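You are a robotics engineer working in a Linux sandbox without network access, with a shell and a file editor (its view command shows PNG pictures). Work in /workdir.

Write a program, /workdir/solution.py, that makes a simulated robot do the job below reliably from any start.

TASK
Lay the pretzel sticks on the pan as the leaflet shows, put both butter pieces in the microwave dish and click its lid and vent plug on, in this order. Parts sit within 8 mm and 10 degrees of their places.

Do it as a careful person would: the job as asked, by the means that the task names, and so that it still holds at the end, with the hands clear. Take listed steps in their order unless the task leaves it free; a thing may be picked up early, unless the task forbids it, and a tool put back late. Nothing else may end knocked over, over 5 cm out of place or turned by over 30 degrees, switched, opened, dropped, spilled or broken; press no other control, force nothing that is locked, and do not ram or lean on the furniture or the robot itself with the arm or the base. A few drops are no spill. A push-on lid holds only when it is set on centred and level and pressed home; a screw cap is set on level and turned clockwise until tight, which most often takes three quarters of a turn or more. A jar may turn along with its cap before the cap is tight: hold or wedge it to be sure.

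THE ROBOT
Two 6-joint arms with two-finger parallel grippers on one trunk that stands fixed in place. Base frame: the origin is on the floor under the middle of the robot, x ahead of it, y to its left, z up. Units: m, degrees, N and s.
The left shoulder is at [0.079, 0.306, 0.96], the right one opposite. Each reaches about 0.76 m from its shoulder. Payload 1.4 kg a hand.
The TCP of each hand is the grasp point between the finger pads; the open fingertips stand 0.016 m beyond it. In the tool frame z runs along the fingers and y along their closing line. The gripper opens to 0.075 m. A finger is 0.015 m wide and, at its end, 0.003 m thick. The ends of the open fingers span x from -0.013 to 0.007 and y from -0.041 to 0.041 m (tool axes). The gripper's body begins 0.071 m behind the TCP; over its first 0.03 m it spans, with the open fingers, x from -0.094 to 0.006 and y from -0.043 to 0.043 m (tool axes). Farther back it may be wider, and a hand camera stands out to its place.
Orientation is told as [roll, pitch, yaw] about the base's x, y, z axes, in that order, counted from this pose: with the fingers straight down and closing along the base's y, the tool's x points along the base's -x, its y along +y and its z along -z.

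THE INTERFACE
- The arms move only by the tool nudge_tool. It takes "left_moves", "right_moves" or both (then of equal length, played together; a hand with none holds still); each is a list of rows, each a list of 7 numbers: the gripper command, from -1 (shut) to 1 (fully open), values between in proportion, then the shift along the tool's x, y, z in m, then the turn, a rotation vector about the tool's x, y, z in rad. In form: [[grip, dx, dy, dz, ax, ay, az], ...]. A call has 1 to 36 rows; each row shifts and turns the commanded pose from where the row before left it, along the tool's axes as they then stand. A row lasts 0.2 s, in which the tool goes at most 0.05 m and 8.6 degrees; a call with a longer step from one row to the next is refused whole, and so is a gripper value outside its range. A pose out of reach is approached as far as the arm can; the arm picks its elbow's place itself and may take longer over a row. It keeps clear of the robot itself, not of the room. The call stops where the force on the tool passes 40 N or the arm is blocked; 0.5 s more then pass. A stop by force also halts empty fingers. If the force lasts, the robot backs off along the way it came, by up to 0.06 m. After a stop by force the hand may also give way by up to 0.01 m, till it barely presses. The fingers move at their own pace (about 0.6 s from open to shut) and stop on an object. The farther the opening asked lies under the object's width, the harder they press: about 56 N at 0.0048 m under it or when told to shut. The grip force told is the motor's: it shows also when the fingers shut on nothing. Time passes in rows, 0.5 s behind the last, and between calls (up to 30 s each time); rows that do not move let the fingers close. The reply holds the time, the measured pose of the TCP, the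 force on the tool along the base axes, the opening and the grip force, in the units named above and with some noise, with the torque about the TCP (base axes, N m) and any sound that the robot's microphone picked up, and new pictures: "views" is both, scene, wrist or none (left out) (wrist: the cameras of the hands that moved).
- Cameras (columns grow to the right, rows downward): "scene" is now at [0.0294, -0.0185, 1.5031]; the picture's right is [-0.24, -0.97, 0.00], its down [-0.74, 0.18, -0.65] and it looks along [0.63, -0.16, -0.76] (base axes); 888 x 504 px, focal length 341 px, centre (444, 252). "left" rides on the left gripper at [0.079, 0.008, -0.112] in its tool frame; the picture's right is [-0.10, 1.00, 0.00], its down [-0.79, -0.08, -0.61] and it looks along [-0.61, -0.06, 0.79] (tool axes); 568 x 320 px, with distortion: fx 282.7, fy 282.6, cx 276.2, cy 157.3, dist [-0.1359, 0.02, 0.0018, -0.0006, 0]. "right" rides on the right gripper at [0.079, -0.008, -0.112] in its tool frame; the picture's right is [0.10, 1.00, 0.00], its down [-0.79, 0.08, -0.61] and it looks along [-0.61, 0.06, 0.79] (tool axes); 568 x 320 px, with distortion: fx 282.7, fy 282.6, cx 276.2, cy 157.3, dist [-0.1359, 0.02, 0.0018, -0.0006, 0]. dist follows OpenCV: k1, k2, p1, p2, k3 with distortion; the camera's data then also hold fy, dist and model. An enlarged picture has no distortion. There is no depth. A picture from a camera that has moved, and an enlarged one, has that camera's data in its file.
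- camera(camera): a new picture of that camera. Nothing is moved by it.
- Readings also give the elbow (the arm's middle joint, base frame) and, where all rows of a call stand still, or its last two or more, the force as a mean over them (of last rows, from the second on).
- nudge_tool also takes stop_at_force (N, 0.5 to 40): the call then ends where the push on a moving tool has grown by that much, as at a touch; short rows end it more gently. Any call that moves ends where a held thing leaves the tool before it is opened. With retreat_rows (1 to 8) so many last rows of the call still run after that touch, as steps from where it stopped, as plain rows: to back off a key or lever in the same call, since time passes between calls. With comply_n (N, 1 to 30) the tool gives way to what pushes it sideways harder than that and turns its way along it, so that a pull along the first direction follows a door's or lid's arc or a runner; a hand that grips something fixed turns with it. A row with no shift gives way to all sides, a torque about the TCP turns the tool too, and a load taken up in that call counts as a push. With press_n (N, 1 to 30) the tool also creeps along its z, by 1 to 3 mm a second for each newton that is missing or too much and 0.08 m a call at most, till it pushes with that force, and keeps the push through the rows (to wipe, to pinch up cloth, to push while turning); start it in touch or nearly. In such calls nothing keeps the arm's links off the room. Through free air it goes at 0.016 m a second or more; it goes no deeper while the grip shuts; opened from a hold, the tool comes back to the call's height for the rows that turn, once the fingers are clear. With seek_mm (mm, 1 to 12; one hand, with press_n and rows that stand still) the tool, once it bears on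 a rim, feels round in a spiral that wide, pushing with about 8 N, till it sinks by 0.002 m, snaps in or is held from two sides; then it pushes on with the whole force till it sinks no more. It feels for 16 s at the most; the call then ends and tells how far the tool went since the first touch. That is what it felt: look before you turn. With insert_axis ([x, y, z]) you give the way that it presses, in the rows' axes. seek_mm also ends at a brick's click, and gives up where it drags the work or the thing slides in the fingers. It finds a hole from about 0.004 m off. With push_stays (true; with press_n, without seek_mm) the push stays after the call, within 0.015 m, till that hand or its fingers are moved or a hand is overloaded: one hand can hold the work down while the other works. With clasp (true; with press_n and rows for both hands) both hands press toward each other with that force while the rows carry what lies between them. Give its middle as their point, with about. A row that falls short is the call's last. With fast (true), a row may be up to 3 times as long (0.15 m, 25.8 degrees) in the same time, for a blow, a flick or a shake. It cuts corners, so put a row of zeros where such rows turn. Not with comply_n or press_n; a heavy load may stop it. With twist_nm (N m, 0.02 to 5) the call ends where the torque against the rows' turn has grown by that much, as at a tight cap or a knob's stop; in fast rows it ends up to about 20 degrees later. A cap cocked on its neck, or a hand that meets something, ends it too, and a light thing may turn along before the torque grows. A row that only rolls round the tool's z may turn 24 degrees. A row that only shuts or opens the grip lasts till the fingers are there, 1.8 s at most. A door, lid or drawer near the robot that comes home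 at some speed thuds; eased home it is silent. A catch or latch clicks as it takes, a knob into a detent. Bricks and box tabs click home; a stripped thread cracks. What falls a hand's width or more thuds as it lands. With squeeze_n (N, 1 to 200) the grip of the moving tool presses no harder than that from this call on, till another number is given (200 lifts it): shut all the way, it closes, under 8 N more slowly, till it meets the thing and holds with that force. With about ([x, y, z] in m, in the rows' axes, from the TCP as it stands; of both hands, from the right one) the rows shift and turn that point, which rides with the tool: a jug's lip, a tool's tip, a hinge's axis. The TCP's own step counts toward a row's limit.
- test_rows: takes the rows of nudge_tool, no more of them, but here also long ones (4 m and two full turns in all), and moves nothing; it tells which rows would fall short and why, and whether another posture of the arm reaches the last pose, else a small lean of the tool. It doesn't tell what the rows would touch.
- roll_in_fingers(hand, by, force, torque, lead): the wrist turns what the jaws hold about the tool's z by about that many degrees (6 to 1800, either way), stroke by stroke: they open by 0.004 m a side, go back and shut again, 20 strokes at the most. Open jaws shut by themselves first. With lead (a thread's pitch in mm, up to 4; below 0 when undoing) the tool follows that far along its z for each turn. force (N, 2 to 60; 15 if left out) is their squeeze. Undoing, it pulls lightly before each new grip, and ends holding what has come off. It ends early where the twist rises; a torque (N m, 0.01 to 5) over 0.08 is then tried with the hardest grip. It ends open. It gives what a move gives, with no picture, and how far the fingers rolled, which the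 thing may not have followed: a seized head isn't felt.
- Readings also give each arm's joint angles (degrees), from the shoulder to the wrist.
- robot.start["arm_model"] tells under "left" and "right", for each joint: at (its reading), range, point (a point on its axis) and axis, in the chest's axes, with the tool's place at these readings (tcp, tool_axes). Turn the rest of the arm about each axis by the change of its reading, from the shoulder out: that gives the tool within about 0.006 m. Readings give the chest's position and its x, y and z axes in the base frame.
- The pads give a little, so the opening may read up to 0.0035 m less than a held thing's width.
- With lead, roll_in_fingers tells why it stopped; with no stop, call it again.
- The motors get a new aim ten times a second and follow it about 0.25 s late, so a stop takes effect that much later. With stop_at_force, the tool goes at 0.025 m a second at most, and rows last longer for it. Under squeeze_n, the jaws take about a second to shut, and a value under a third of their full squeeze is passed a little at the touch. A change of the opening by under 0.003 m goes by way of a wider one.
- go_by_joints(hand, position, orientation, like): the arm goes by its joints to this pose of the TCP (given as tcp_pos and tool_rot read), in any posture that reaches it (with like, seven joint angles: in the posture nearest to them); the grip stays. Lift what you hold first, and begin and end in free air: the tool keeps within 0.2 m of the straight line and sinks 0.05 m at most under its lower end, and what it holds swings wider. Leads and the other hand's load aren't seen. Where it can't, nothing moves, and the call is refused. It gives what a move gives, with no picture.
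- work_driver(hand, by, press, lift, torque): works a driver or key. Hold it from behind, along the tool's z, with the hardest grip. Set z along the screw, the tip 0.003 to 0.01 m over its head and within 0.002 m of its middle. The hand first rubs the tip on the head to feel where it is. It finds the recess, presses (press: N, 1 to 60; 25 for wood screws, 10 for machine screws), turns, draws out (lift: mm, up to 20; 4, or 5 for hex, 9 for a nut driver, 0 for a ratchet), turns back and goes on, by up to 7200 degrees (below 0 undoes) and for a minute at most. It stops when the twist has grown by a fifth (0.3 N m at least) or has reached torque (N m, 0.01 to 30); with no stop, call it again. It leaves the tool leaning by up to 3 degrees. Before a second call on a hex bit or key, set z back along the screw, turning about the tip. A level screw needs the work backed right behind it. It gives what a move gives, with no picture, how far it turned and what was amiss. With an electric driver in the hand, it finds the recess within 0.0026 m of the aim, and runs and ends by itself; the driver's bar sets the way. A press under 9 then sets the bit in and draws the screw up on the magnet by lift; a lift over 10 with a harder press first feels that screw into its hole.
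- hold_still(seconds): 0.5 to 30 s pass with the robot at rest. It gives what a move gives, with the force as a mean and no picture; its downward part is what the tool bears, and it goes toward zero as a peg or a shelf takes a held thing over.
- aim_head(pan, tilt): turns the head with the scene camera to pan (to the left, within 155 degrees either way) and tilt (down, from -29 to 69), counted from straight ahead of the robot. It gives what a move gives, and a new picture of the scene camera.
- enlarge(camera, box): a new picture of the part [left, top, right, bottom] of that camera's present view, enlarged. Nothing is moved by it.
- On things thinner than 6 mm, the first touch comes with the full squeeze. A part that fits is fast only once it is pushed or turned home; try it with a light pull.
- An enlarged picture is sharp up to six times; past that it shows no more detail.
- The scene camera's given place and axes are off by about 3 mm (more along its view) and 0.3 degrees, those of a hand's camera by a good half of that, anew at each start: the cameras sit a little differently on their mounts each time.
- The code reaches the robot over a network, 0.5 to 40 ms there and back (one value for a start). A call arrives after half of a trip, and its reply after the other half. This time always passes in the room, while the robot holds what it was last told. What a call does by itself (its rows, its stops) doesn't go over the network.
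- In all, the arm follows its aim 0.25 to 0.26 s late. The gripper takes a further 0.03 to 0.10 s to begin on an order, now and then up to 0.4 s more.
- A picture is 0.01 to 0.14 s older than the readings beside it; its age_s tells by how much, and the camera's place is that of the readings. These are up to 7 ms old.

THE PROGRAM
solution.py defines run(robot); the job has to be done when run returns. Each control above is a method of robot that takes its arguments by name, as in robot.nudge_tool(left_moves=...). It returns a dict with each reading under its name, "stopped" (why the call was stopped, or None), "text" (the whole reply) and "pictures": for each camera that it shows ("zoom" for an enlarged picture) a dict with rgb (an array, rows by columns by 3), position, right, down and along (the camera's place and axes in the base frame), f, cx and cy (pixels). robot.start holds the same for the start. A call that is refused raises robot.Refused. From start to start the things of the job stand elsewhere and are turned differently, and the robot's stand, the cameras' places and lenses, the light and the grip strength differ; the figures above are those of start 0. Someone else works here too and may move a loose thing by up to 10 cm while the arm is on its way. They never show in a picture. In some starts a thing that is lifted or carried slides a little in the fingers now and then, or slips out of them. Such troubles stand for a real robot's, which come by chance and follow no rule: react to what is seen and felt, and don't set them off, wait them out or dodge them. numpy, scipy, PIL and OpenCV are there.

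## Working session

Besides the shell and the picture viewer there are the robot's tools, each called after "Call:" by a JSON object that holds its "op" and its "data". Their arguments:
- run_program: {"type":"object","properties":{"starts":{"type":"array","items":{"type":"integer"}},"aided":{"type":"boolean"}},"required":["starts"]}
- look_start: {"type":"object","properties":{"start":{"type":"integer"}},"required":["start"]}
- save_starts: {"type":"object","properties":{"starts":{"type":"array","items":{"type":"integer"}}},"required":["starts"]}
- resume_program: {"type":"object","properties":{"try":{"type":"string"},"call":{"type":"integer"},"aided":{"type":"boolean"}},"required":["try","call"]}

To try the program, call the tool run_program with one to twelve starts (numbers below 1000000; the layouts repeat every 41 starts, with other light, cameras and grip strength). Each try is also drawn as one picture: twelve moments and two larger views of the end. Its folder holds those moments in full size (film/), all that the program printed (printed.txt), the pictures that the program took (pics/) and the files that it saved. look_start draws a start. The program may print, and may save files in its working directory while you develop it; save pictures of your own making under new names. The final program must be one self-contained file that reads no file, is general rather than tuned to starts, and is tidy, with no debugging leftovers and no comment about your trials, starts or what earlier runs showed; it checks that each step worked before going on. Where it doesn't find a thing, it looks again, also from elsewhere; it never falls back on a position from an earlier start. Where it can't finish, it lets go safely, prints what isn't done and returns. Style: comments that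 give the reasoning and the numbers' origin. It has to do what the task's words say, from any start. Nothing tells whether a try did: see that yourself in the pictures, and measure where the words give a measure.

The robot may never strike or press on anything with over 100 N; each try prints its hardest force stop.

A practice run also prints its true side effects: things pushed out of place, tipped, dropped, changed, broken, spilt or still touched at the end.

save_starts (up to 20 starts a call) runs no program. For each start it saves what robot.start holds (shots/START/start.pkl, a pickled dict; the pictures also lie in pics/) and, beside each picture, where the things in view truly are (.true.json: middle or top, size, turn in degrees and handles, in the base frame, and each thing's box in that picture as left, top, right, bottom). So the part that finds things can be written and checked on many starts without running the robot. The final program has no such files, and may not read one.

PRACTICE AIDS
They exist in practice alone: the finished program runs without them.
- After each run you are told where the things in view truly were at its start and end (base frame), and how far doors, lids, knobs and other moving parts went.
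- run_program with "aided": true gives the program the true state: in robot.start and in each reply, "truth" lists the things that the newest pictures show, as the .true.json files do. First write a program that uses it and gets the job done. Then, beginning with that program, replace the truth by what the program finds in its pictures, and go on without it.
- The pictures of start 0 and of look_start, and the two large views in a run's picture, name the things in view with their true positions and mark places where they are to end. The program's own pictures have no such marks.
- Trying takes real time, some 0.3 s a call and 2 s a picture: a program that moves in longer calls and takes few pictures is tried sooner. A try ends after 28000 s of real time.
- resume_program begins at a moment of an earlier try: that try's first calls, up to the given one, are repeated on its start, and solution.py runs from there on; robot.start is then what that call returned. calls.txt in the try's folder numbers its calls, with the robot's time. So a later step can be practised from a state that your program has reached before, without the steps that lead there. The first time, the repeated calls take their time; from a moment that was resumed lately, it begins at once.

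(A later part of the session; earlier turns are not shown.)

```bash
cd /workdir; ls; wc -l src/*.py; cat build.sh; cat src/40_arm.py
```

```text
__pycache__
build.sh
dev
pics
runs
shots
solution.py
src
start0
   136 src/10_geometry.py
   395 src/20_shapes.py
   338 src/30_estimate.py
   271 src/40_arm.py
   263 src/50_survey.py
   331 src/60_plan.py
   377 src/70_job.py
  2111 total
#!/bin/bash
# build.sh [dev files...] : concatenates src/*.py (and dev hooks) into solution.py
out=${OUT:-solution.py}
: > $out
first=1
for f in src/*.py "$@"; do
  [ $first = 1 ] || printf '\n\n' >> $out
  first=0
  cat $f >> $out
done
python3 -m py_compile $out && wc -l $out
# ---------------------------------------------------------------------------------------------
# The arms
# ---------------------------------------------------------------------------------------------

FINGERS_DOWN = np.diag([-1.0, 1.0, -1.0])
FULL_GAP = 0.075

# robot.start["arm_model"], turned to the posture SQUARE (upper arm upright, forearm level,
# fingers down) and told from the first joint's axis at shoulder height.
SQUARE = np.array([0, 0, 90, 90, 90, 0]) * DEG
PIVOTS = np.array([(0, 0, 0), (0.02, 0, 0), (0.02, 0, 0.264), (0.265, 0, 0.324), (0.265, 0, 0.25), (0.265, 0, 0.25)])
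SQUARE_TOOL = frame((0.221, 0, 0.0837), FINGERS_DOWN)
WRIST = apply(inv(SQUARE_TOOL), PIVOTS[4])              # where the last two axes meet, tool frame
UPPER_ARM, FOREARM, WRIST_DROP = norm(np.diff(PIVOTS[1:5], axis=0), axis=1)
ELBOW_STRAIGHT = math.atan2(0.06, 0.245)                # the forearm is cranked
JOINT_RANGE = np.array([(-148, 173), (-88, 118), (2, 175), (-88, 88), (2, 178), (-118, 118)]) * DEG

STIFFNESS = np.array([80, 80, 80, 10, 10, 10])          # N m per rad that a joint trails its command
FRICTION_LAG = np.array([0.18, 0.72, 0.3, 0.2, 0.22, 0.27]) * DEG   # how far it trails in free air

# The errors of an arm that are estimated, and their spread before anything is seen: 2 to 6
# degrees in all, mostly in the wrist.
OFFSET, PLAY, SAG, LOCAL, BASE, MOUNT = (slice(6 * k, 6 * k + 6) for k in range(6))
LOCAL_SPREAD = np.array([0.08, 0.1, 0.1, 0.15, 0.15, 0.15]) * DEG
ARM_SPREAD = np.r_[np.array([0.5, 1.0, 1.2, 2.5, 2.0, 2.0]) * DEG,      # the joints' zeros
                   np.array([0.05, 0.03, 0.03, 0.05, 0.06, 0.06]) * DEG,    # play, taken up by moving
                   np.array([0, 0.3, 0.3, 0.15, 0.1, 0]) * DEG,         # give under the hand's weight
                   LOCAL_SPREAD,                                        # the rest, valid near one posture
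                   spread(8, 0.7),                                      # the arm's seat on the trunk
                   spread(1.8, 0.18)]                                   # the camera's seat on the hand
USUAL_PLAY = np.array([-0.13, -0.02, 0, -0.03, -0.07, 0]) * DEG


def tool_pose(position, pitch=0.0, yaw=0.0, roll=0.0):
    """A pose of the tool; with pitch above zero the fingers point away from the camera's side."""
    return frame(position, turn((0, 0, yaw)) @ turn((0, -pitch, 0)) @ turn((roll, 0, 0)) @ FINGERS_DOWN)


def tool_angles(pose):
    """(pitch, yaw, roll) as tool_pose takes them."""
    m = pose[:3, :3] @ FINGERS_DOWN
    return np.array([math.asin(np.clip(m[2, 0], -1, 1)), math.atan2(m[1, 0], m[0, 0]), math.atan2(m[2, 1], m[2, 2])])


def between(start, goal, share):
    """A pose on the way.  Blending the angles keeps the yaw from swinging through the wrist's stop."""
    a, b = tool_angles(start), tool_angles(goal)
    return tool_pose(start[:3, 3] + share * (goal[:3, 3] - start[:3, 3]), *(a + share * (b - a)))


class Arm:
    """One arm with its camera.  `pose` is the tool's estimated true pose; all goals are true poses."""
    roughness = (0.15, 0.15, 0.05)

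    def __init__(self, robot, world, name):
        self.robot, self.world, self.name = robot, world, name
        side = self.side = 1 if name == "left" else -1
        self.seat = frame((0.06, 0.3 * side, robot.start["chest position"][2]))
        self.axes = np.array([(0, 0, -side), (0, 1, 0), (0, 1, 0), (0, 1, 0), (side, 0, 0), (0, 0, side)], float)
        self.errors, self.cast = np.zeros(len(ARM_SPREAD)), np.zeros(2)
        self.errors[PLAY] = USUAL_PLAY
        world.enter(self, ARM_SPREAD)
        self.play = np.zeros(6)                 # -1 to 1: which way each joint has last moved
        self.lag = np.array([-FRICTION_LAG, FRICTION_LAG])      # going down, going up; adapts
        self.joints, self.held, self.opening, self.snaps = None, None, FULL_GAP, 0
        self.read(robot.start)
        self.command = self.reading
        self.mount = inv(self.reading) @ given_pose(robot.start["pictures"][name])
        # Beside the table's front, where the arm hides nothing of it from the head.
        self.park = tool_pose((0.2, 0.5 * side, 0.98), 10 * DEG, 25 * DEG * side)

    # Kinematics

    def chain(self, joints, seat):
        """Points on the joints' axes, the axes, and the tool's pose."""
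        pose, points, axes = seat, [], []
        for pivot, axis, angle in zip(PIVOTS, self.axes, joints - SQUARE):
            points.append(apply(pose, pivot))
            axes.append(pose[:3, :3] @ axis)
            rotation = turn(axis * angle)
            pose = pose @ frame(pivot - rotation @ pivot, rotation)
        return np.array(points), np.array(axes), pose @ SQUARE_TOOL

    @staticmethod
    def jacobian(points, axes, tool):
        return np.vstack([np.cross(axes, tool[:3, 3] - points).T, axes.T])

    def posture(self, pose):
        """The true joint angles for a pose, elbow up, or None if it is out of reach."""
        local = self.unseat @ pose
        x, y, z = apply(local, WRIST)
        azimuth = math.atan2(y, x)
        m = turn((0, 0, -azimuth)) @ local[:3, :3] @ FINGERS_DOWN
        nod, swing, spin = math.atan2(m[0, 2], m[2, 2]), math.asin(-m[1, 2]), math.atan2(m[1, 0], m[1, 1])
        out = math.hypot(x, y) + WRIST_DROP * math.sin(nod) - PIVOTS[1, 0]
        high = z + WRIST_DROP * math.cos(nod)
        cosine = (out ** 2 + high ** 2 - UPPER_ARM ** 2 - FOREARM ** 2) / (2 * UPPER_ARM * FOREARM)
        if abs(cosine) > math.cos(5 * DEG):
            return None
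        bend = math.acos(cosine)
        shoulder = math.atan2(out, high) - math.atan2(FOREARM * math.sin(bend), UPPER_ARM + FOREARM * cosine)
        elbow = bend + ELBOW_STRAIGHT
        return np.array([-self.side * azimuth, shoulder, elbow, nod - shoulder - elbow + math.pi,
                         math.pi / 2 + self.side * swing, self.side * spin])

    def solve(self, pose, margin=1.5 * DEG):
        """The joint readings at which the tool truly has this pose, or None."""
        posture = self.posture(pose)
        if posture is None:
            return None
        joints = posture - self.bias
        inside = np.all((joints > JOINT_RANGE[:, 0] + margin) & (joints < JOINT_RANGE[:, 1] - margin))
        return joints if inside else None

    def spare_reach(self, pose):
        """How much farther the arm could stretch at this pose; 0 if a joint would be near its stop."""
        joints = self.solve(pose, 4 * DEG)
        if joints is None:
            return 0.0
        return (UPPER_ARM + FOREARM) * (1 - math.cos((joints[2] + self.bias[2] - ELBOW_STRAIGHT) / 2))

    # The estimate of the true pose

    def read(self, reply):
        """Take in a reply.  Joint angles come in steps of 0.1 degree; the finer TCP refines them."""
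        roll, pitch, yaw = np.array(reply[self.name + "_tool_rot"]) * DEG
        self.reading = tool_pose(reply[self.name + "_tcp_pos"], -pitch, yaw, roll)
        self.gap = reply[self.name + "_finger_gap"]
        self.force = np.array(reply[self.name + "_contact_force"])
        joints = np.delete(reply[self.name + "_joint angles"], 2) * DEG     # the third is a dummy
        points, axes, tool = self.chain(joints, self.seat)
        deviations = spread(0.15, 0.06)
        slope = self.jacobian(points, axes, tool) / deviations[:, None]
        joints += np.linalg.solve(slope.T @ slope + np.eye(6) / (0.04 * DEG) ** 2,
                                  slope.T @ (twist_to(self.reading, tool) / deviations))
        if self.joints is not None:
            keep = math.exp(-norm(joints - self.joints) / (25 * DEG))
            self.errors[LOCAL] *= keep
            self.world.fade(self.world.slots[self][LOCAL], keep, LOCAL_SPREAD)
        self.joints = joints
        self.correct(0)

    def correct(self, change):
        errors = self.errors = self.errors + change
        seat = twisted(self.seat, errors[BASE])
        points, axes, tool = self.chain(self.joints + errors[OFFSET], seat)
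        # The hand's weight bends the long links in step with its lever, and tips the light wrist
        # joints to one end of their play.
        arms = np.cross(axes, apply(tool, (-0.035, 0, -0.135)) - points) @ -UP
        self.load = np.r_[arms[:3] / 0.5, np.tanh(arms[3:] / 0.004)]
        self.bias = errors[OFFSET] + errors[PLAY] * self.play + errors[SAG] * self.load + errors[LOCAL]
        points, axes, self.pose = self.chain(self.joints + self.bias, seat)
        self.slope, self.unseat = self.jacobian(points, axes, self.pose), inv(seat)

    def effect_on_tool(self, point):
        """How the errors move a point that rides with the tool."""
        slope = lever(point - self.pose[:3, 3]) @ self.slope
        return np.hstack([slope, slope * self.play, slope * self.load, slope,
                          lever(point - self.seat[:3, 3]), np.zeros((6, 6))])

    def effect_on_view(self, view, point):
        effect = self.effect_on_tool(point)
        effect[:, MOUNT] = lever(point - view.eye) @ axes_of(self.pose)
        return effect

    # The camera

    def eye(self, given):
        return self.pose @ twisted(self.mount, self.errors[MOUNT])

    def blinds(self):
        """Corners of the convex pieces of the gripper that stand in the camera's view."""
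        pieces = [[(x, y, -0.056) for x in (-0.09, -0.03, 0.012) for y in (-0.06, 0, 0.06)]]
        for s, k in itertools.product((-1, 1), range(len(FINGER) - 1)):
            pieces.append([(x, s * (self.gap / 2 + y), z) for z, slant, thickness in FINGER[k:k + 2]
                           for x in (slant, FINGER_BACK) for y in (0, thickness)])
        pieces.append([(0.012, y, z) for y in (-0.07, 0, 0.07) for z in (-0.06, -0.1)])
        return [apply(self.pose, piece) for piece in pieces]

    def look(self):
        return View(self.robot.camera(camera=self.name)["pictures"][self.name], self)

    # Moving

    def send(self, commands, **options):
        """Play commanded poses (as the motors read them), one a row."""
        grip, rows, last = 2 * self.opening / FULL_GAP - 1, [], self.command
        for command in commands:
            twist = twist_to(inv(last) @ command, np.eye(4))
            parts = max(1, math.ceil(max(norm(twist[:3]) / 0.049, norm(twist[3:]) / (8.5 * DEG))))
            for part in range(parts):
                shift = turn(-twist[3:] * part / parts) @ twist[:3] / parts
                rows.append([float(value) for value in (grip, *shift, *twist[3:] / parts)])
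            last = command
        for first in range(0, len(rows), 36):
            reply = self.robot.nudge_tool(**{self.name + "_moves": rows[first:first + 36]}, **options)
            self.read(reply)
            self.snaps += reply["text"].count("snap") - reply["text"].count("pop")
            if reply["stopped"] or "out of reach" in reply["text"]:
                self.command = self.reading         # the robot has reset its command, too
                raise Setback(f"the {self.name} arm {reply['stopped'] or 'fell short'}")
        self.command = last
        if self.held and not self.holds(self.held):
            raise Setback(f"the {self.held.name} has left the fingers")

    def follow(self, poses, push=0.0, still=0.06 * DEG, **options):
        """Go through true poses, a row each, bearing down with a force that grows to `push`.

        Friction makes each joint trail its command by a nearly constant angle, so the command
        leads by that much in the way that the joint is going.  The lead is learnt as we go.
        """
        commands, last, before = [], self.joints, self.joints
        lift = self.slope[2] / STIFFNESS            # the lead that makes the tool pull up with 1 N
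        weight = self.held.weight if self.held else 0
        way, run = np.zeros(6), np.zeros(6)
        for number, pose in enumerate(poses, 1):
            joints = self.solve(pose)
            if joints is None and number == len(poses):
                raise Setback(f"the {self.name} arm can't reach that far")
            if joints is None:
                continue
            step = joints - last
            run = np.where(step * run < -1e-9, step, run + step)    # travel since the last reversal
            way = np.where(np.abs(run) > still, np.sign(run), 0)
            lead = np.where(way > 0, self.lag[1], np.where(way < 0, self.lag[0], self.lag.mean(0)))
            aim = joints + lead + lift * (weight - push * number / len(poses))
            commands.append(self.chain(aim, self.seat)[2])
            last = joints
        self.send(commands + commands[-1:], **options)
        short = last - self.joints
        if not push:
            for row, sign in enumerate((-1, 1)):
                learnt = self.lag[row] + 0.5 * short * (way == sign)
                self.lag[row] = np.clip(learnt, sign * FRICTION_LAG - 0.7 * DEG, sign * FRICTION_LAG + 0.7 * DEG)
        moved = np.where(np.abs(run) > 0.6 * DEG, run, self.joints - before)
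        self.play = np.clip(self.play + moved / (0.15 * DEG), -1, 1)
        self.correct(0)

    @staticmethod
    def route(corners, step):
        """Straight legs through these poses, at most `step` a row (turns count at 0.3 m of lever), easing in and out."""
        lengths = [max(norm(b[:3, 3] - a[:3, 3]), 0.3 * norm(tool_angles(b) - tool_angles(a)), 1e-9)
                   for a, b in zip(corners, corners[1:])]
        shares = np.linspace(0, 1, 1 + math.ceil(1.35 * sum(lengths) / step))[1:]
        eased = (0.3 * shares + 0.7 * shares ** 2 * (3 - 2 * shares)) * sum(lengths)
        legs = np.minimum(np.interp(eased, np.cumsum([0] + lengths), range(len(corners))), len(lengths) - 1e-9)
        return [between(corners[int(leg)], corners[int(leg) + 1], leg % 1) for leg in legs]

    def move(self, goal, step=0.012, **options):
        self.follow(self.route([self.pose, goal], step), **options)

    def miss(self, goal):
        """How far the tool is off: sideways, or half as much as in height, or 1 mm a degree."""
        off = twist_to(goal, self.pose)
        return max(norm(off[:2]), abs(off[2]) / 1.5, norm(off[3:]) / DEG * MM)

    def settle(self, goal, tolerance, tries=6):
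        """The joints stick and slip in steps worth about 1 mm, so aim again until it is near enough."""
        for _ in range(tries):
            if self.miss(goal) < tolerance:
                break
            self.move(goal, 0.006)
        return self.miss(goal) < tolerance

    def grip(self, opening, **options):
        self.opening = opening
        self.send([self.command] * 2, **options)

    def holds(self, part):
        """Told to shut, the fingers stay apart by the part's width, of which dough gives up a quarter."""
        return 0.6 * part.width < self.gap < 1.15 * part.width
```

```bash
cd /workdir; cat src/70_job.py
```

```text
# ---------------------------------------------------------------------------------------------
# The job
# ---------------------------------------------------------------------------------------------

IN_PLACE = (0.0065, 7 * DEG)        # the task's 8 mm and 10 degrees, less the error of measuring
PATIENCE = 12                       # rounds without a step gained, after which the job is given up

# Where a part is aimed in turn until it goes home, in units of its play; x is away from the dish's middle.
NUDGES = ((0, 0), (1, 0), (0, 1), (0, -1), (-1, 0))

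# One of `parts` has to go to `spot`, a pose on `anchor`.
Step = collections.namedtuple("Step", "kind parts anchor spot")


def sits(part, anchor, spot):
    return not part.holder and np.all(np.less(part.off(anchor.place @ spot), IN_PLACE))


def clicks_on(part, anchor):
    return anchor is not None and isinstance(part, (Lid, Plug))


class Job:
    def __init__(self, robot):
        self.robot, self.world = robot, World()
        self.head = Head(robot, self.world)
        self.arms = [Arm(robot, self.world, name) for name in ("left", "right")]
        self.uncalibrated = list(self.arms)
        self.rounds = collections.Counter()     # how many were spent on each step
        self.attempt = None                     # the tool's pose for the grip, shove or landing under way

    # Looking and travelling

    def travel(self, arm, goal):
        arm.follow(arm.route(Planner(self.world, arm.held).way(arm, goal), 0.03 if arm.held else 0.045))

    def park(self, arm):
        if norm(twist_to(arm.park, arm.pose)[:3]) > 0.04:
            self.travel(arm, arm.park)

    def look(self, arm, *needed, doubtful=None):
        """Learn from all that the hand's camera shows; the needed things must be among it."""
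        world, view, doubtful = self.world, arm.look(), doubtful or arm.held
        # Of the plug it isn't known which way up it is until it has been looked at from near.
        near = [thing for thing in world.things if norm(thing.centre - view.eye) < 0.5 and thing is not doubtful
                and (thing in needed or not isinstance(thing, Plug))]
        shown = [thing for thing in sorted(near, key=lambda thing: thing.roughness[1]) if world.observe(view, thing)]
        if doubtful:
            world.reconsider(view, doubtful, self.head)
            shown += [doubtful] * world.observe(view, doubtful)
        for thing in needed:
            if thing not in shown:
                world.lose(thing)
                raise Setback(f"the {thing.name} is not where it was expected")
        return view

    def search(self, kind):
        """Look for a thing that the head doesn't find with the hands' cameras, all along the table."""
        for arm, stations in zip(self.arms, ((0.15, 0.4), (0.9, 0.65))):
            for station in stations * (not arm.held):
                pose = tool_pose((*(self.world.corner + (0.05, -station)), TABLE + 0.16), -10 * DEG)
                while arm.spare_reach(pose) < 0.005 and norm(pose[:2, 3] - arm.seat[:2, 3]) > 0.3:
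                    pose[:2, 3] -= 0.02 * unit(pose[:2, 3] - arm.seat[:2, 3])
                self.travel(arm, pose)
                if spot_missing(self.world, self.look(arm), kind):
                    return
        self.world.lost = [thing for thing in self.world.lost if not isinstance(thing, kind)]   # doubted finds count again
        raise Setback(f"no {kind.name} is to be seen")

    def calibrate(self, arm):
        """Learn the arm's errors by looking at the pan from postures that differ in every joint."""
        world, pan = self.world, self.world.one(Pan)
        planner, towards = Planner(world), pan.centre - arm.seat[:3, 3]
        azimuth = math.atan2(towards[1], towards[0])
        fingers = Fingers(np.eye(4))
        fingers.holder = arm
        world.enter(fingers, spread(0.2, 0.1))
        for number, (pitch, yaw, roll, height) in enumerate(((12, 0, 0, 0.13), (15, 40, 12, 0.11), (28, 5, -15, 0.08),
                                                             (12, -40, -8, 0.15), (-10, -10, 12, 0.11))):
            pose = tool_pose((0, 0, TABLE + height), pitch * DEG, azimuth / 2 + yaw * DEG, roll * DEG)
            pose[:2, 3] = (pan.centre + 0.07 * pose[:3, 0])[:2]
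            for _ in range(15):     # draw back towards the shoulder until it is easy to reach
                if arm.spare_reach(pose) > 0.01 and planner.clearance(arm, pose) > 0.025:
                    break
                pose[:2, 3] -= 0.02 * unit(towards[:2])
            else:
                continue
            self.travel(arm, pose)
            if number == 0:
                view = arm.look()
                pixels = view.project(apply(pan.pose, sole(0.14, 0.08, 0.01)))[None]
                chroma = tones(view.sample(view.rgb, pixels)[view.sample(view.free, pixels) > 0.5])[:, 1:]
                arm.cast = np.quantile(chroma, 0.35, axis=0)
            world.observe(self.look(arm), fingers)
        world.forget(fingers)
        self.uncalibrated.remove(arm)
        self.park(arm)

    # Taking and leaving

    def close_in(self, arm, part, goal):
        """From the viewpoint down to the goal, which is a function of the estimates."""
        arm.move(backed(goal(), HOVER), 0.02)
        self.look(arm, part)
        arm.settle(backed(goal(), HOVER - 0.003), 0.0015, 3)
        arm.move(goal(), 0.008)
        arm.settle(goal(), 0.0015, 2)
        if arm.miss(goal()) > 0.004:
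            raise Setback(f"the fingers didn't get down beside the {part.name}")

    def take(self, plan):
        """Pick the part up, unless from near it turns out to be in its place already."""
        world, arm, part = self.world, plan.arm, plan.part
        planned = Planner(world, part).berth(arm, part.place, plan.grasp, True)
        self.attempt, arm.opening = planned.at(part.place), FULL_GAP
        self.travel(arm, Planner(world).viewpoint(arm, self.attempt))
        self.look(arm, part, doubtful=part)
        if plan.anchor and not clicks_on(part, plan.anchor) and sits(part, plan.anchor, plan.spot):
            return
        berth = Planner(world, part, steady=True).berth(arm, part.place, plan.grasp, True)
        if not berth or berth.cost > planned.cost + 5:
            self.attempt = None
            raise Setback(f"from near, the grip planned for the {part.name} looks poor")
        arm.opening = berth.opening
        self.close_in(arm, part, lambda: berth.at(part.place))
        # Only when shut all the way do the fingers keep to their limit; short of that they hunt and bite.
        arm.grip(0, squeeze_n=part.squeeze)
        if not arm.holds(part):
            arm.grip(berth.opening)
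            arm.move(backed(arm.pose, HOVER))
            world.lose(part)
            raise Setback(f"the fingers missed the {part.name}")
        # The pads square and centre the part; along them it stays where it was.
        ideal = inv(plan.grasp)
        off = twist_to(inv(arm.pose) @ part.place @ berth.turn, ideal)
        part.pose, part.holder, arm.held = twisted(ideal, off * (1, 0, 1, 0, 1, 0)), arm, part
        world.enter(part, spread((1, 0.5, 0.7), 1))
        arm.move(backed(arm.pose, HOVER))
        self.look(arm)              # if it has swung in the fingers, the way must allow for that

    def shove(self, plan):
        arm, part = plan.arm, plan.part
        self.attempt, arm.opening = part.place @ plan.grasp, FULL_GAP
        over = frame((part.centre - self.attempt[:3, 3]) * (0.7, 0.7, 0)) @ self.attempt
        before = part.place
        self.travel(arm, Planner(self.world).viewpoint(arm, over if arm.spare_reach(over) > 0.003 else self.attempt))
        self.look(arm, part, doubtful=part)
        if part.off(before)[0] > 0.006:
            self.attempt = None
            raise Setback(f"from near, the {part.name} lies otherwise than planned for")
        arm.opening = plan.opening
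        self.close_in(arm, part, lambda: part.place @ plan.grasp)
        # In short legs, so as to stop before the push grows if the part jams.
        start, legs = part.place @ plan.grasp, math.ceil(norm(plan.shift) / 0.012)
        for leg in range(1, legs + 1):
            goal = frame(plan.shift * leg / legs) @ start
            arm.move(goal, 0.006)
            if arm.miss(goal) > 0.007:
                break
        part.pose = frame((arm.pose - start)[:3, 3] * (1, 1, 0) - 0.005 * unit(plan.shift)) @ part.pose
        self.world.enter(part, spread((5, 5, 1), (2, 2, 6)))
        self.world.mishaps.append(start)        # if it has to be shoved again, then in another way
        back = frame(-0.005 * unit(plan.shift)) @ arm.pose
        arm.follow(arm.route([arm.pose, back, backed(back, 0.045)], 0.012))
        self.look(arm, part)

    def let_go(self, arm):
        part = arm.held
        part.pose, part.holder, arm.held = part.place, None, None
        self.world.enter(part, spread(3, 3))
        arm.grip(part.width + 0.005)

    def set_down(self, arm, poses):
        """Lower the held part through these poses.  Tells whether it got to the end."""
        aim = raised(poses[-1], -arm.held.sink)
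        arm.follow(arm.route([arm.pose, *poses, aim], 0.005))
        arm.settle(aim, 0.0012, 2)
        # With one end on the dish's divider, the butter's middle stays 4 to 5 mm high.
        caught = arm.pose[2, 3] > poses[-1][2, 3] + 0.0027 and arm.force[2] > 3
        return arm.miss(poses[-1]) < 0.005 and not caught

    def press_home(self, arm, goal):
        """Set the held part on and bear down, harder and harder.  Tells whether it snapped in."""
        arm.snaps = 0
        arm.move(goal, 0.005)
        for push in (5, 12, 20, 27, 33, 39, 45):
            # If it stays 3 mm high, it sits on an edge, and more force would only shoot the dish away.
            if arm.snaps or arm.force[2] > 32 or (push > 12 and arm.pose[2, 3] > goal[2, 3] + 0.003):
                break
            arm.follow([goal], push=push)
        arm.follow([goal])
        return arm.snaps > 0

    def leave(self, plan):
        """Carry the held part to its spot, set it down or click it on, and check that it is there."""
        world, arm, part = self.world, plan.arm, plan.part
        clicks, anchors = clicks_on(part, plan.anchor), [plan.anchor] * bool(plan.anchor)

        def place():
            return plan.anchor.place @ plan.spot if plan.anchor else plan.spot

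        def descent(nudge=(0, 0), steady=True):
            """The tool's poses from the part's first touch on, and the part's pose in the hand at the end.

            A part that has swung is set on its lower end and laid down round that.
            """
            aim = place() @ flat(*np.multiply(nudge, math.copysign(part.play, plan.spot[0, 3])), 0)
            berth = Planner(world, part, steady).landing(aim)
            if not berth:
                raise Setback(f"there is no room for the fingers at the {part.name}'s place")
            goal, level = berth.at(aim), inv(berth.grasp)
            angle = twist_to(level, part.pose)[4]
            end = min(((s * part.face[0], 0, -part.foot) for s in (-1, 1)), key=lambda end: apply(goal @ part.pose, end)[2])
            return [goal @ frame(apply(level, end) - apply(part.swung(share * angle), end))
                    for share in np.linspace(1, 0, 1 + round(abs(angle) / (4 * DEG)))[::-1]], level

        def over(height):
            return raised(poses[-1], poses[0][2, 3] - poses[-1][2, 3] + height)

        poses, _ = descent(steady=False)
        self.attempt = poses[-1]
        self.travel(arm, Planner(world, part).viewpoint(arm, over(0), part.hang - over(0)[2, 3] + poses[-1][2, 3]))
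        self.look(arm, *anchors)
        poses, _ = descent((-isinstance(part, Butter), 0))      # the butter passes the rim with room to spare
        above = over(min(0.06, arm.pose[2, 3] - poses[0][2, 3]))
        if arm.spare_reach(above):
            arm.settle(above, 0.004, 2)
        arm.move(over(0.016))
        for nudge in NUDGES:
            self.look(arm, *anchors)
            poses, level = descent(nudge)
            arm.settle(over(0.013), 0.001, 4)
            if self.press_home(arm, poses[-1]) if clicks else self.set_down(arm, poses):
                break
            arm.move(over(0.018))
        else:
            raise Setback(f"the {part.name} doesn't go home")
        part.pose = level
        self.let_go(arm)
        part.pose[2, 3] = place()[2, 3]
        arm.move(backed(arm.pose, 0.04))
        self.look(arm, *[part] * (not clicks))
        if clicks and arm.snaps > 0 and sits(part, plan.anchor, plan.spot):
            world.fasten(part)

    def check_grips(self):
        """Find out what the fingers hold: a part may have slipped out, or stuck where it should have been left."""
        reply = self.robot.hold_still(seconds=1)
        for arm in self.arms:
            arm.read(reply)
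            if arm.held and not arm.holds(arm.held):
                self.world.lose(arm.held)
                arm.held = None
            if not arm.held and arm.opening == 0:
                arm.grip(arm.gap + 0.01)

    def clear_view(self):
        """Get the arms out of the head's view.  A held part stays low over a free spot, in case it slips."""
        for arm in self.arms:
            if not arm.held:
                self.park(arm)
                continue
            planner = Planner(self.world, arm.held)
            plan = planner.aside(self.arms, arm.held.centre)
            if plan:
                self.travel(arm, planner.viewpoint(arm, planner.landing(plan.spot).at(plan.spot), arm.held.hang))

    # The steps

    def next_step(self):
        """The first step that is not done, or None."""
        world = self.world
        for kind, base in ((SaltedStick, Pan), (RyeStick, Pan), (WholeButter, Dish), (HalfButter, Dish),
                           (Lid, Dish), (Plug, ClosedDish)):
            if kind not in world.kinds:
                continue
            if not world.all(base):
                return Step(base, [], None, None)
            anchor, parts = world.one(base), world.all(kind)
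            # From the right, so that sticks from the board aren't carried over those already laid.
            spots = sorted(kind.spots, key=lambda spot: (anchor.pose @ spot)[1, 3])
            placed = [part for part in parts if not clicks_on(part, anchor) and any(sits(part, anchor, spot) for spot in spots)]
            for spot in spots:
                if not any(sits(part, anchor, spot) for part in placed):
                    return Step(kind, [part for part in parts if part not in placed], anchor, spot)
        return None

    def plan(self, step):
        """The next transfer or shove towards that step, or None."""
        world, place = self.world, step.anchor.place @ step.spot
        room = moved_balls(place, part_balls(step.kind))
        blockers = [part for part in world.all(Part) if not part.holder
                    and min((box.distance(room[:, :3]) - room[:, 3]).min() for box in part.boxes()) < -0.003]
        for arm in self.arms:
            if arm.held:
                planner = Planner(world, arm.held)
                berth = arm.held in step.parts and not blockers and planner.landing(place)
                if berth and berth.cost < RISKY:
                    return Plan(0, arm.held, arm, berth.grasp, step.anchor, step.spot)
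                return planner.aside(self.arms, place[:3, 3])
        if len(blockers) > 1 or (blockers and blockers[0] not in step.parts):
            planner = Planner(world, max(blockers, key=lambda part: part.centre[2]))
            return planner.aside(self.arms, place[:3, 3]) or planner.shove(self.arms)
        planners = [Planner(world, part) for part in blockers or step.parts]
        plan = cheapest(planner.direct(self.arms, planner.part.place, step.anchor, step.spot) for planner in planners)
        for planner in planners:
            if not plan or plan.cost > RISKY:
                plan = cheapest([plan, planner.relay(self.arms, step.anchor, step.spot)])
        if plan and plan.cost < RISKY:
            return plan
        return cheapest(planner.shove(self.arms) for planner in planners if not plan or planner.part is plan.part) or plan

    def advance(self):
        """Do one thing towards the first step that is not done.  Tells whether to go on."""
        if self.uncalibrated:
            survey(self.world, self.head)
        while self.uncalibrated and self.world.all(Pan):
            self.calibrate(self.uncalibrated[0])
        self.check_grips()
        self.clear_view()
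        survey(self.world, self.head)
        step = self.next_step()
        if not step:
            return False
        self.rounds[step.kind, str(step.spot)] += 1
        if self.rounds[step.kind, str(step.spot)] > PATIENCE:
            return False
        if not step.parts:
            self.search(step.kind)
            return True
        plan = self.plan(step)
        if not plan:
            raise Setback(f"no way is found to put a {step.kind.name} in its place")
        if isinstance(plan, Shove):
            self.shove(plan)
        elif not plan.part.holder:
            self.take(plan)
        if plan.part.holder:
            self.leave(plan)
        return True

    def wind_up(self):
        """Put down what the hands still hold, and take them away."""
        self.check_grips()
        for arm in self.arms:
            plan = arm.held and Planner(self.world, arm.held).aside(self.arms, arm.held.centre)
            if plan:
                self.leave(plan)
            elif arm.held:
                self.let_go(arm)
            self.park(arm)

    def do(self):
        for arm in self.arms:
            arm.move(arm.park, 0.045)
        self.head.aim(0, 58)
        for _ in range(5 * PATIENCE):
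            try:
                self.attempt = None
                if not self.advance():
                    break
            except (Setback, self.robot.Refused) as setback:
                print("Setback:", setback)
                if self.attempt is not None:
                    self.world.mishaps.append(self.attempt)
        for _ in range(3):
            try:
                self.wind_up()
                break
            except (Setback, self.robot.Refused) as setback:
                print("Setback:", setback)
        step = self.next_step()
        print(f"Not done: the {step.kind.name}, and all that comes after it." if step else "All done.")


def run(robot):
    Job(robot).do()
```

```bash
cd /workdir; cat src/60_plan.py
```

```text
# ---------------------------------------------------------------------------------------------
# Planning: which arm, which grip, which way
# ---------------------------------------------------------------------------------------------

class Berth(collections.namedtuple("Berth", "cost turn grasp lift opening")):
    """How the hand meets a part's place: turned by one of the part's symmetries and a lean, at
    `grasp` in the part's frame, raised by `lift`, with the fingers opened to `opening`."""

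    def at(self, place):
        return raised(place @ self.turn @ self.grasp, self.lift)


# A part's way to `spot`, a pose on the thing `anchor` (None: in the base frame).
Plan = collections.namedtuple("Plan", "cost part arm grasp anchor spot")
# A push with both fingertips, which start at `grasp` in the part's frame and go by `shift`.
Shove = collections.namedtuple("Shove", "cost part arm grasp opening shift")
HOVER = 0.026   # this far over a grip, the fingertips clear every part's top
RISKY = 18      # above this cost, as for a far reach with a grip off the middle, other ways are weighed


# The robot's platform and the posts under its arms, as far as test_rows keeps a hand from them.
BODY = [Box.between((-0.2, -0.5, 0), (0.174, 0.5, 0.86))] + [
    Box.between((0, y - 0.065, 0), (0.135, y + 0.065, 1.03)) for y in (-0.3, 0.3)]


def finger_outline(levels):
    """(z, x of the slanted edge, thickness) of a finger at these z."""
    return np.c_[levels, *(np.interp(levels, FINGER[::-1, 0], FINGER[::-1, k]) for k in (1, 2))]


@functools.lru_cache(maxsize=None)
def hand_balls(gap_mm, side):
    """Balls (x, y, z, radius) that cover the gripper and its camera, in the tool frame."""
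    half = gap_mm * MM / 2
    levels = np.array([16, 13, 10, 6, 2, -3, -8, -13, -18, -24, -30, -38, -46, -54]) * MM
    balls = [(x, s * (half + y), z, 0) for z, slant, thickness in finger_outline(levels) for s in (-1, 1)
             for y in ((thickness, 0) if z > 0 else (thickness,)) for x in np.linspace(slant, FINGER_BACK + MM, 4)]
    body = Box.between((-0.088, -0.045, -0.068), (0.003, 0.045, -0.13))
    balls += [(*point, 0.01) for point in body.grid(0.031)]
    return np.array(balls + [(x, 0.008 * side, -0.115, 0.017) for x in (0.03, 0.055, 0.079)])


def part_balls(part):
    """Balls that cover a part, in its own frame."""
    return np.array([(*point, solid.radius) for solid in part.solids for point in solid.grid(0.012)])


def moved_balls(pose, balls):
    return np.c_[apply(pose, balls[:, :3]), balls[:, 3]]


def pad_reach(pitch, depth):
    """For a pitched hand: how far the TCP is over the lowest corner, and how far ahead of it the
    points of a pad are that lie within `depth` of that corner's height."""
    pad = [(x, 0, z) for z, slant, _ in finger_outline(np.arange(16, -20, -1) * MM) for x in np.arange(FINGER_BACK, slant, -MM)]
    ahead, _, heights = apply(tool_pose((0, 0, 0), pitch), pad).T
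    return -heights.min(), ahead[heights < heights.min() + depth]


def pitch_cost(pitch):
    return ((pitch - 15 * DEG) / (20 * DEG)) ** 2       # at 15 degrees the hand's weight takes up the wrist's play


@functools.lru_cache(maxsize=None)
def grasps(kind):
    """The ways to grip a kind of part, best first: (cost, tool pose in its frame)."""
    (low, high), options = kind.grip_zone, []
    for pitch, offset, aspect in itertools.product(kind.pitches, kind.offsets, kind.aspects):
        rise, ahead = pad_reach(pitch, high - low)
        grasp = frame(rotation=turn(aspect)) @ tool_pose((offset - ahead.mean(), 0, low + rise), pitch)
        # Gripped off its middle, a part may swing; the lid had better tip about its long axis than its short one.
        swing = np.interp(abs(offset), (0, 0.005, 0.015, 0.03, 0.045), (0, 3, 4, 7, 12)) + abs(math.cos(aspect[2])) * (kind is Lid)
        options.append((pitch_cost(pitch) + swing, grasp))
    return sorted(options, key=lambda option: option[0])


def backed(pose, distance):
    """The pose from which the fingers come down along their own plane."""
    way = unit(UP - pose[2, 1] * pose[:3, 1])
    return frame(pose[:3, 3] + distance * way, pose[:3, :3])


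def cheapest(options):
    return min((option for option in options if option), key=lambda option: option[0], default=None)


class Planner:
    """Plans for one part among all other things as they now lie.  Costs are rough measures of risk.

    With `steady`, the hand is already down among the things and must not swing round any more.
    """

    def __init__(self, world, part=None, steady=False):
        self.world, self.part, self.steady, self.known = world, part, steady, {}
        boxes = world.fixed + [box for thing in world.things if thing is not part for box in thing.boxes()]
        self.poses, self.halves, self.radii = (np.float32([getattr(box, field) for box in boxes])
                                               for field in ("pose", "half", "radius"))

    def gaps(self, balls):
        """The least distance of each obstacle from these balls."""
        balls = np.float32(balls)
        beyond = np.abs((balls[:, :3] - self.poses[:, None, :3, 3]) @ self.poses[:, :3, :3]) - self.halves[:, None]
        x, y, z = np.moveaxis(beyond, -1, 0)
        distance = np.sqrt(np.maximum(x, 0) ** 2 + np.maximum(y, 0) ** 2 + np.maximum(z, 0) ** 2)
        return (distance + np.minimum(np.maximum(np.maximum(x, y), z), 0) - balls[:, 3]).min(1) - self.radii

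    def hand_gaps(self, arm, pose, gap, load=None):
        """The same for an arm at this pose, and for what it holds; None if it can't get there."""
        joints = arm.solve(pose)
        if joints is None:
            return None
        balls = hand_balls(round(gap / MM), arm.side)
        (_, _, elbow, upper, lower, _), axes, reading = arm.chain(joints, arm.seat)
        if reading[0, 3] < 0.35 and any(np.any(box.distance(apply(reading, balls[:, :3])) < balls[:, 3]) for box in BODY):
            return None
        if load:
            balls = np.vstack([balls, moved_balls(load.pose, part_balls(load))])
        # The fifth joint's motor stands out in front of the wrist; it is what would meet the shelf.
        wrist = np.c_[[lower + 0.07 * arm.side * axes[4], lower, upper, 0.7 * upper + 0.3 * elbow], (0.037, 0.05, 0.05, 0.06)]
        return self.gaps(np.vstack([moved_balls(pose, balls), moved_balls(pose @ inv(reading), wrist)]))

    def clearance(self, arm, pose):
        """The least distance of the arm and its load from anything; minus infinity if it can't get there."""
        gaps = self.hand_gaps(arm, pose, max(arm.gap, arm.opening), arm.held)
        return -math.inf if gaps is None else float(gaps.min())

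    def strain(self, arm, pose):
        """The cost of working at this pose: near the end of the arm's reach, or where it went wrong before."""
        spare = arm.spare_reach(pose)
        spare = spare and min(spare, arm.spare_reach(raised(pose, 0.04)))
        if spare < 0.0008:
            return math.inf
        return 4 * math.exp(-spare / 0.008) + sum(4 * math.exp(-norm(twist_to(pose, mishap) / spread(15, 12)) ** 2)
                                                  for mishap in self.world.mishaps)

    def turns(self, arm, place, grasp):
        """The symmetries and leans in which the arm reaches the part at that place: (cost, turn)."""
        options, leans = [], self.part.leans
        lean_cost = {lean: 0.8 * (number - len(leans) // 2) ** 2 for number, lean in enumerate(leans)}
        for spin, lean in itertools.product(np.arange(0, 2 * math.pi - 0.01, self.part.period), leans):
            turned = frame(rotation=turn((0, 0, spin)) @ turn((lean, 0, 0)))
            pose = place @ turned @ grasp
            swing = norm(twist_to(pose, arm.pose)[3:]) if self.steady else 0
            if pose[2, 2] < -0.4 and swing < 25 * DEG:
                options.append((lean_cost[lean] + swing / (5 * DEG) + self.strain(arm, pose), turned))
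        return sorted(options, key=lambda option: option[0])

    def berth(self, arm, place, grasp, taking):
        """The best way to take the part from that place or to let go of it there, or None."""
        key = (arm, place.tobytes(), grasp.tobytes(), taking)
            # A wide opening forgives a wrong estimate; a lift makes the grip shallower or the fall deeper.
            rooms = ((0.018, 0), (0.012, 0.5), (0.007, 1.8)) if taking else ((0.005, 0),)
            lifts = np.arange(0, 0.78 * np.ptp(self.part.grip_zone) if taking else 0.011, 0.0015)
            self.known[key], limit = None, math.inf
            for (cost, turned), lift, (room, price) in itertools.product(self.turns(arm, place, grasp), lifts, rooms):
                cost += price + ((lift / 0.0022) ** 2 if taking else lift / 0.001)
                berth = Berth(cost, turned, grasp, lift, self.part.width + room)
                gaps = self.hand_gaps(arm, berth.at(place), berth.opening) if cost < limit else None
                if gaps is not None and gaps.min() > 0:
                    cost += (5 if taking else 1) * np.exp(-gaps / 0.002).sum()
                    above = self.hand_gaps(arm, backed(berth.at(place), HOVER), berth.opening) if cost < limit else None
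                    cost += math.inf if above is None else 10 * math.exp(-above.min() / 0.004)
                    if cost < limit:
                        self.known[key], limit = berth._replace(cost=cost), cost

    def landing(self, place):
        """The best berth for the held part.  If it is held lightly, the ground may pivot it between the pads."""
        part, best = self.part, None
        for angle in sorted(part.swings, key=abs) if part.squeeze < 10 else [0]:
            grasp = inv(part.swung(angle))
            cost = pitch_cost(tool_angles(grasp)[0]) + 0.4 * math.sqrt(abs(angle) / DEG)
            berth = (not best or cost < best.cost) and self.berth(part.holder, place, grasp, False)
            best = cheapest([best, berth and berth._replace(cost=berth.cost + cost)])
        return best

    def direct(self, arms, start, anchor, spot, limit=math.inf):
        """The best plan that takes the part from `start` to the spot in one grip, or None."""
        goal, best = spot if anchor is None else anchor.place @ spot, None
        for (cost, grasp), arm in itertools.product(grasps(type(self.part)), arms):
            for place, taking in ((start, True), (goal, False)):
                berth = self.berth(arm, place, grasp, taking) if cost < limit else None
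                cost += berth.cost if berth else math.inf
            if cost < limit:
                best, limit = Plan(cost, self.part, arm, grasp, anchor, spot), cost
        return best

    def ease(self, arms, place, taking, limit=math.inf):
        """The least cost of taking the part from that place or leaving it there, or `limit` if that is less."""
        for (cost, grasp), arm in itertools.product(grasps(type(self.part)), arms):
            berth = cost < limit and self.berth(arm, place, grasp, taking)
            limit = min(limit, cost + berth.cost) if berth else limit
        return limit

    def free_spots(self, near):
        """Poses on the table or the dough board with room round the part, those nearest `near` first."""
        kind, balls, spots = type(self.part), part_balls(self.part), []
        boards = [box for board in self.world.all(DoughBoard) for box in board.boxes()]
        table = self.world.fixed[0]
        for x, y, yaw in itertools.product(np.arange(0.035, 0.3, 0.015), np.arange(-0.95, -0.05, 0.025), np.arange(4) * 45 * DEG):
            spot = flat(*(self.world.corner + (x, y)), TABLE, yaw)
            ends = apply(spot, [(-kind.face[0], 0, 0), (kind.face[0], 0, 0)])
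            ground = ground_under(ends, boards)
            if np.ptp(ground) == 0 and np.all(table.distance(ends + (-0.01, 0.01, 0)) < MM):
                spot = raised(spot, ground[0] - TABLE + kind.foot)
                around = self.gaps(moved_balls(spot, balls))[self.poses[:, 2, 3] + self.halves[:, 2] + self.radii > ground[0] + MM]
                if around.min() > 0.012:
                    spots.append((near(spot[:3, 3]) - min(around.min(), 0.03), spot))
        spots = [spot for _, spot in sorted(spots, key=lambda entry: entry[0])]
        if kind is Plug and tilt_of(self.part.place) > 45 * DEG:    # on the table, the hand can't pitch enough to stand it up
            return [raised(spot, -0.004) @ frame(rotation=turn((0, tilt * DEG, 0))) for spot in spots for tilt in (-100, 100)]
        return spots

    def relay(self, arms, anchor, spot):
        """The first leg of a way in two grips, by a free spot where the other arm or grip takes over."""
        givers = [arm for arm in arms if self.ease([arm], self.part.place, True) < math.inf]
        takers = [arm for arm in arms if self.ease([arm], anchor.place @ spot, False) < math.inf]
        if not givers or not takers:
            return None

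        def stretch(point):
            return max(0.42, *(min(norm(point[:2] - arm.seat[:2, 3]) for arm in some) for some in (givers, takers))
                       ) + 0.05 * norm(point - self.part.centre)

        best, tried = None, []
        for stop in self.free_spots(stretch):
            if any(norm(twist_to(stop, other)) < 0.04 for other in tried):
                continue
            tried.append(stop)
            limit = best.cost if best else math.inf
            first = self.direct(givers, self.part.place, None, stop, limit)
            second = first and self.direct(takers, stop, anchor, spot, limit - first.cost)
            if second:
                best = first._replace(cost=first.cost + second.cost)
            if len(tried) >= (10 if best else 40):
                break
        return best

    def aside(self, arms, away_from):
        """A plan that only puts the part on a free spot, near by but not near that point; or None."""
        part = self.part
        for stop in self.free_spots(lambda point: norm(point - part.centre) - 2 * min(norm(point - away_from), 0.25)):
            if not part.holder:
                plan = self.direct(arms, part.place, None, stop, RISKY)
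            else:
                berth = self.landing(stop)
                plan = berth and berth.cost < RISKY and Plan(berth.cost, part, part.holder, berth.grasp, None, stop)
            if plan:
                return plan
        return None

    def pushes(self, arms, heading, distance):
        """The ways to push the part by that distance along its x (heading 0, 2) or y (1, 3)."""
        part, (ahead, across) = self.part, np.roll(self.part.face[:2], heading)
        level = flat(*part.centre, yaw_of(part.place) + heading * math.pi / 2)
        shift, opening = distance * level[:3, 0], 0.7 * across
        for arm, pitch, way in itertools.product(arms, np.arange(-20, 41, 10) * DEG, (1, -1)):
            for lift in np.arange(0.004, 2 * part.foot - 0.005, 0.003):
                rise, reach = pad_reach(pitch, 2 * part.foot - lift)
                start = level @ tool_pose((-ahead - 0.005 - (way * reach).max(), 0, rise + lift - part.foot), pitch, math.pi * (way < 0))
                poses = [frame(share * shift) @ start for share in np.linspace(0, 1, 2 + int(distance / 0.02))]
                cost = pitch_cost(pitch) + (lift / 0.007) ** 2 + self.strain(arm, start) + self.strain(arm, poses[-1])
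                if cost == math.inf:
                    break
                gaps = [self.hand_gaps(arm, pose, opening) for pose in poses]
                if all(gap is not None for gap in gaps) and np.min(gaps) > 0.0005:
                    cost += 5 * np.exp(-np.min(gaps, 0) / 0.002).sum()
                    yield Shove(cost, part, arm, inv(part.place) @ start, opening, shift * (1 + 0.005 / distance))

    def shove(self, arms):
        """A push that makes a hemmed-in part so much easier to take that it is worth while, or None."""
        part, table = self.part, self.world.fixed[0]
        supports = supports_among([thing for thing in self.world.things if thing is not part], self.world)
        balls = part_balls(part)
        touching = np.minimum(self.gaps(moved_balls(part.place, balls)), 0)
        best, limit = None, self.ease(arms, part.place, True)
        for heading in range(4):
            for distance in np.arange(0.015, 0.13, 0.015):
                x, y, _ = apply(flat(*part.centre, yaw_of(part.place) + heading * math.pi / 2), (distance, 0, 0))
                result = frame((x, y, part.centre[2]), part.place[:3, :3])
                if table.distance((x - 0.03, y + 0.04, TABLE)) > MM or np.any(self.gaps(moved_balls(result, balls)) < touching - 0.003):
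                    break
                if not isinstance(part, Plug):
                    result = resting(type(part), x, y, yaw_of(result), supports)
                cost = 3 + 20 * distance
                worth = min(limit - cost - 1, 0.7 * RISKY)
                ease = self.ease(arms, result, True, worth)
                push, cost = ease < worth and cheapest(self.pushes(arms, heading, distance)), cost + ease
                if push and cost + push.cost < limit:
                    limit = cost + push.cost
                    best = push._replace(cost=limit)
        return best

    def viewpoint(self, arm, goal, least=0.0):
        """A pose clear of everything, over the goal and drawn back so that the camera sees all of the part."""
        back, least = unit(goal[:3, 0] * (1, 1, 0)), max(0.045, least)
        inward = unit((arm.seat[:3, 3] - goal[:3, 3]) * (1, 1, 0))
        shifts = [share * back for share in ((0, 0.015) if arm.held else (0.04, 0.02, 0))] + [0.04 * inward]
        heights = least + np.array([0, 0.015, 0.03, HOVER - 0.045])     # the last is for under the shelf
        poses, hover = [frame(height * UP + shift) @ goal for height in heights for shift in shifts], raised(goal, HOVER)
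        pose = max(poses, key=lambda pose: min(self.clearance(arm, pose), self.clearance(arm, between(pose, hover, 0.5)) + 0.006, 0.014))
        if self.clearance(arm, pose) < 0:
            raise Setback(f"the {arm.name} arm can't get over its goal")
        return pose

    def way(self, arm, goal):
        """Corner poses of a way to the goal: up, across and down, no higher than the obstacles ask.

        Across, it goes straight, or bends to keep within a range of distances from the shoulder.
        """
        def within(pose, near, far):
            offset = (pose[:3, 3] - arm.seat[:3, 3]) * (1, 1, 0)
            return frame(unit(offset) * np.clip(norm(offset), near, far) - offset) @ pose

        start, best, limit = arm.pose, None, math.inf
        # A part is carried so high that it would clear the sticks on the board even if it swung.
        floor = 0.04 + arm.held.foot + arm.held.hang if arm.held else 0
        for height, (near, far), slant in itertools.product(np.unique(np.maximum((0, 0.075, 0.1, 0.14, 0.2), floor)),
                                                            ((0, 1), (0.28, 1), (0.28, 0.52), (0.28, 0.42)), (0, 0.7, 4)):
            rises = [max(0, TABLE + height - pose[2, 3]) for pose in (start, goal)]
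            first, last = (within(raised(pose, rise), 0, norm(pose[:2, 3] - arm.seat[:2, 3]) - min(slant * rise, 0.12))
                           for pose, rise in zip((start, goal), rises))
            corners = [start, first, *(within(between(first, last, share), near, far) for share in (0.2, 0.5, 0.8)), last, goal]
            cost = 2.5 * math.sqrt(slant) + 10 * sum(norm(b[:3, 3] - a[:3, 3]) for a, b in zip(corners, corners[1:]))
            for pose in arm.route(corners, 0.02):
                if cost < limit:
                    cost += 5 * math.exp(-max(self.clearance(arm, pose), -0.015) / 0.006)
            if cost < limit:
                best, limit = corners, cost
        return best
```

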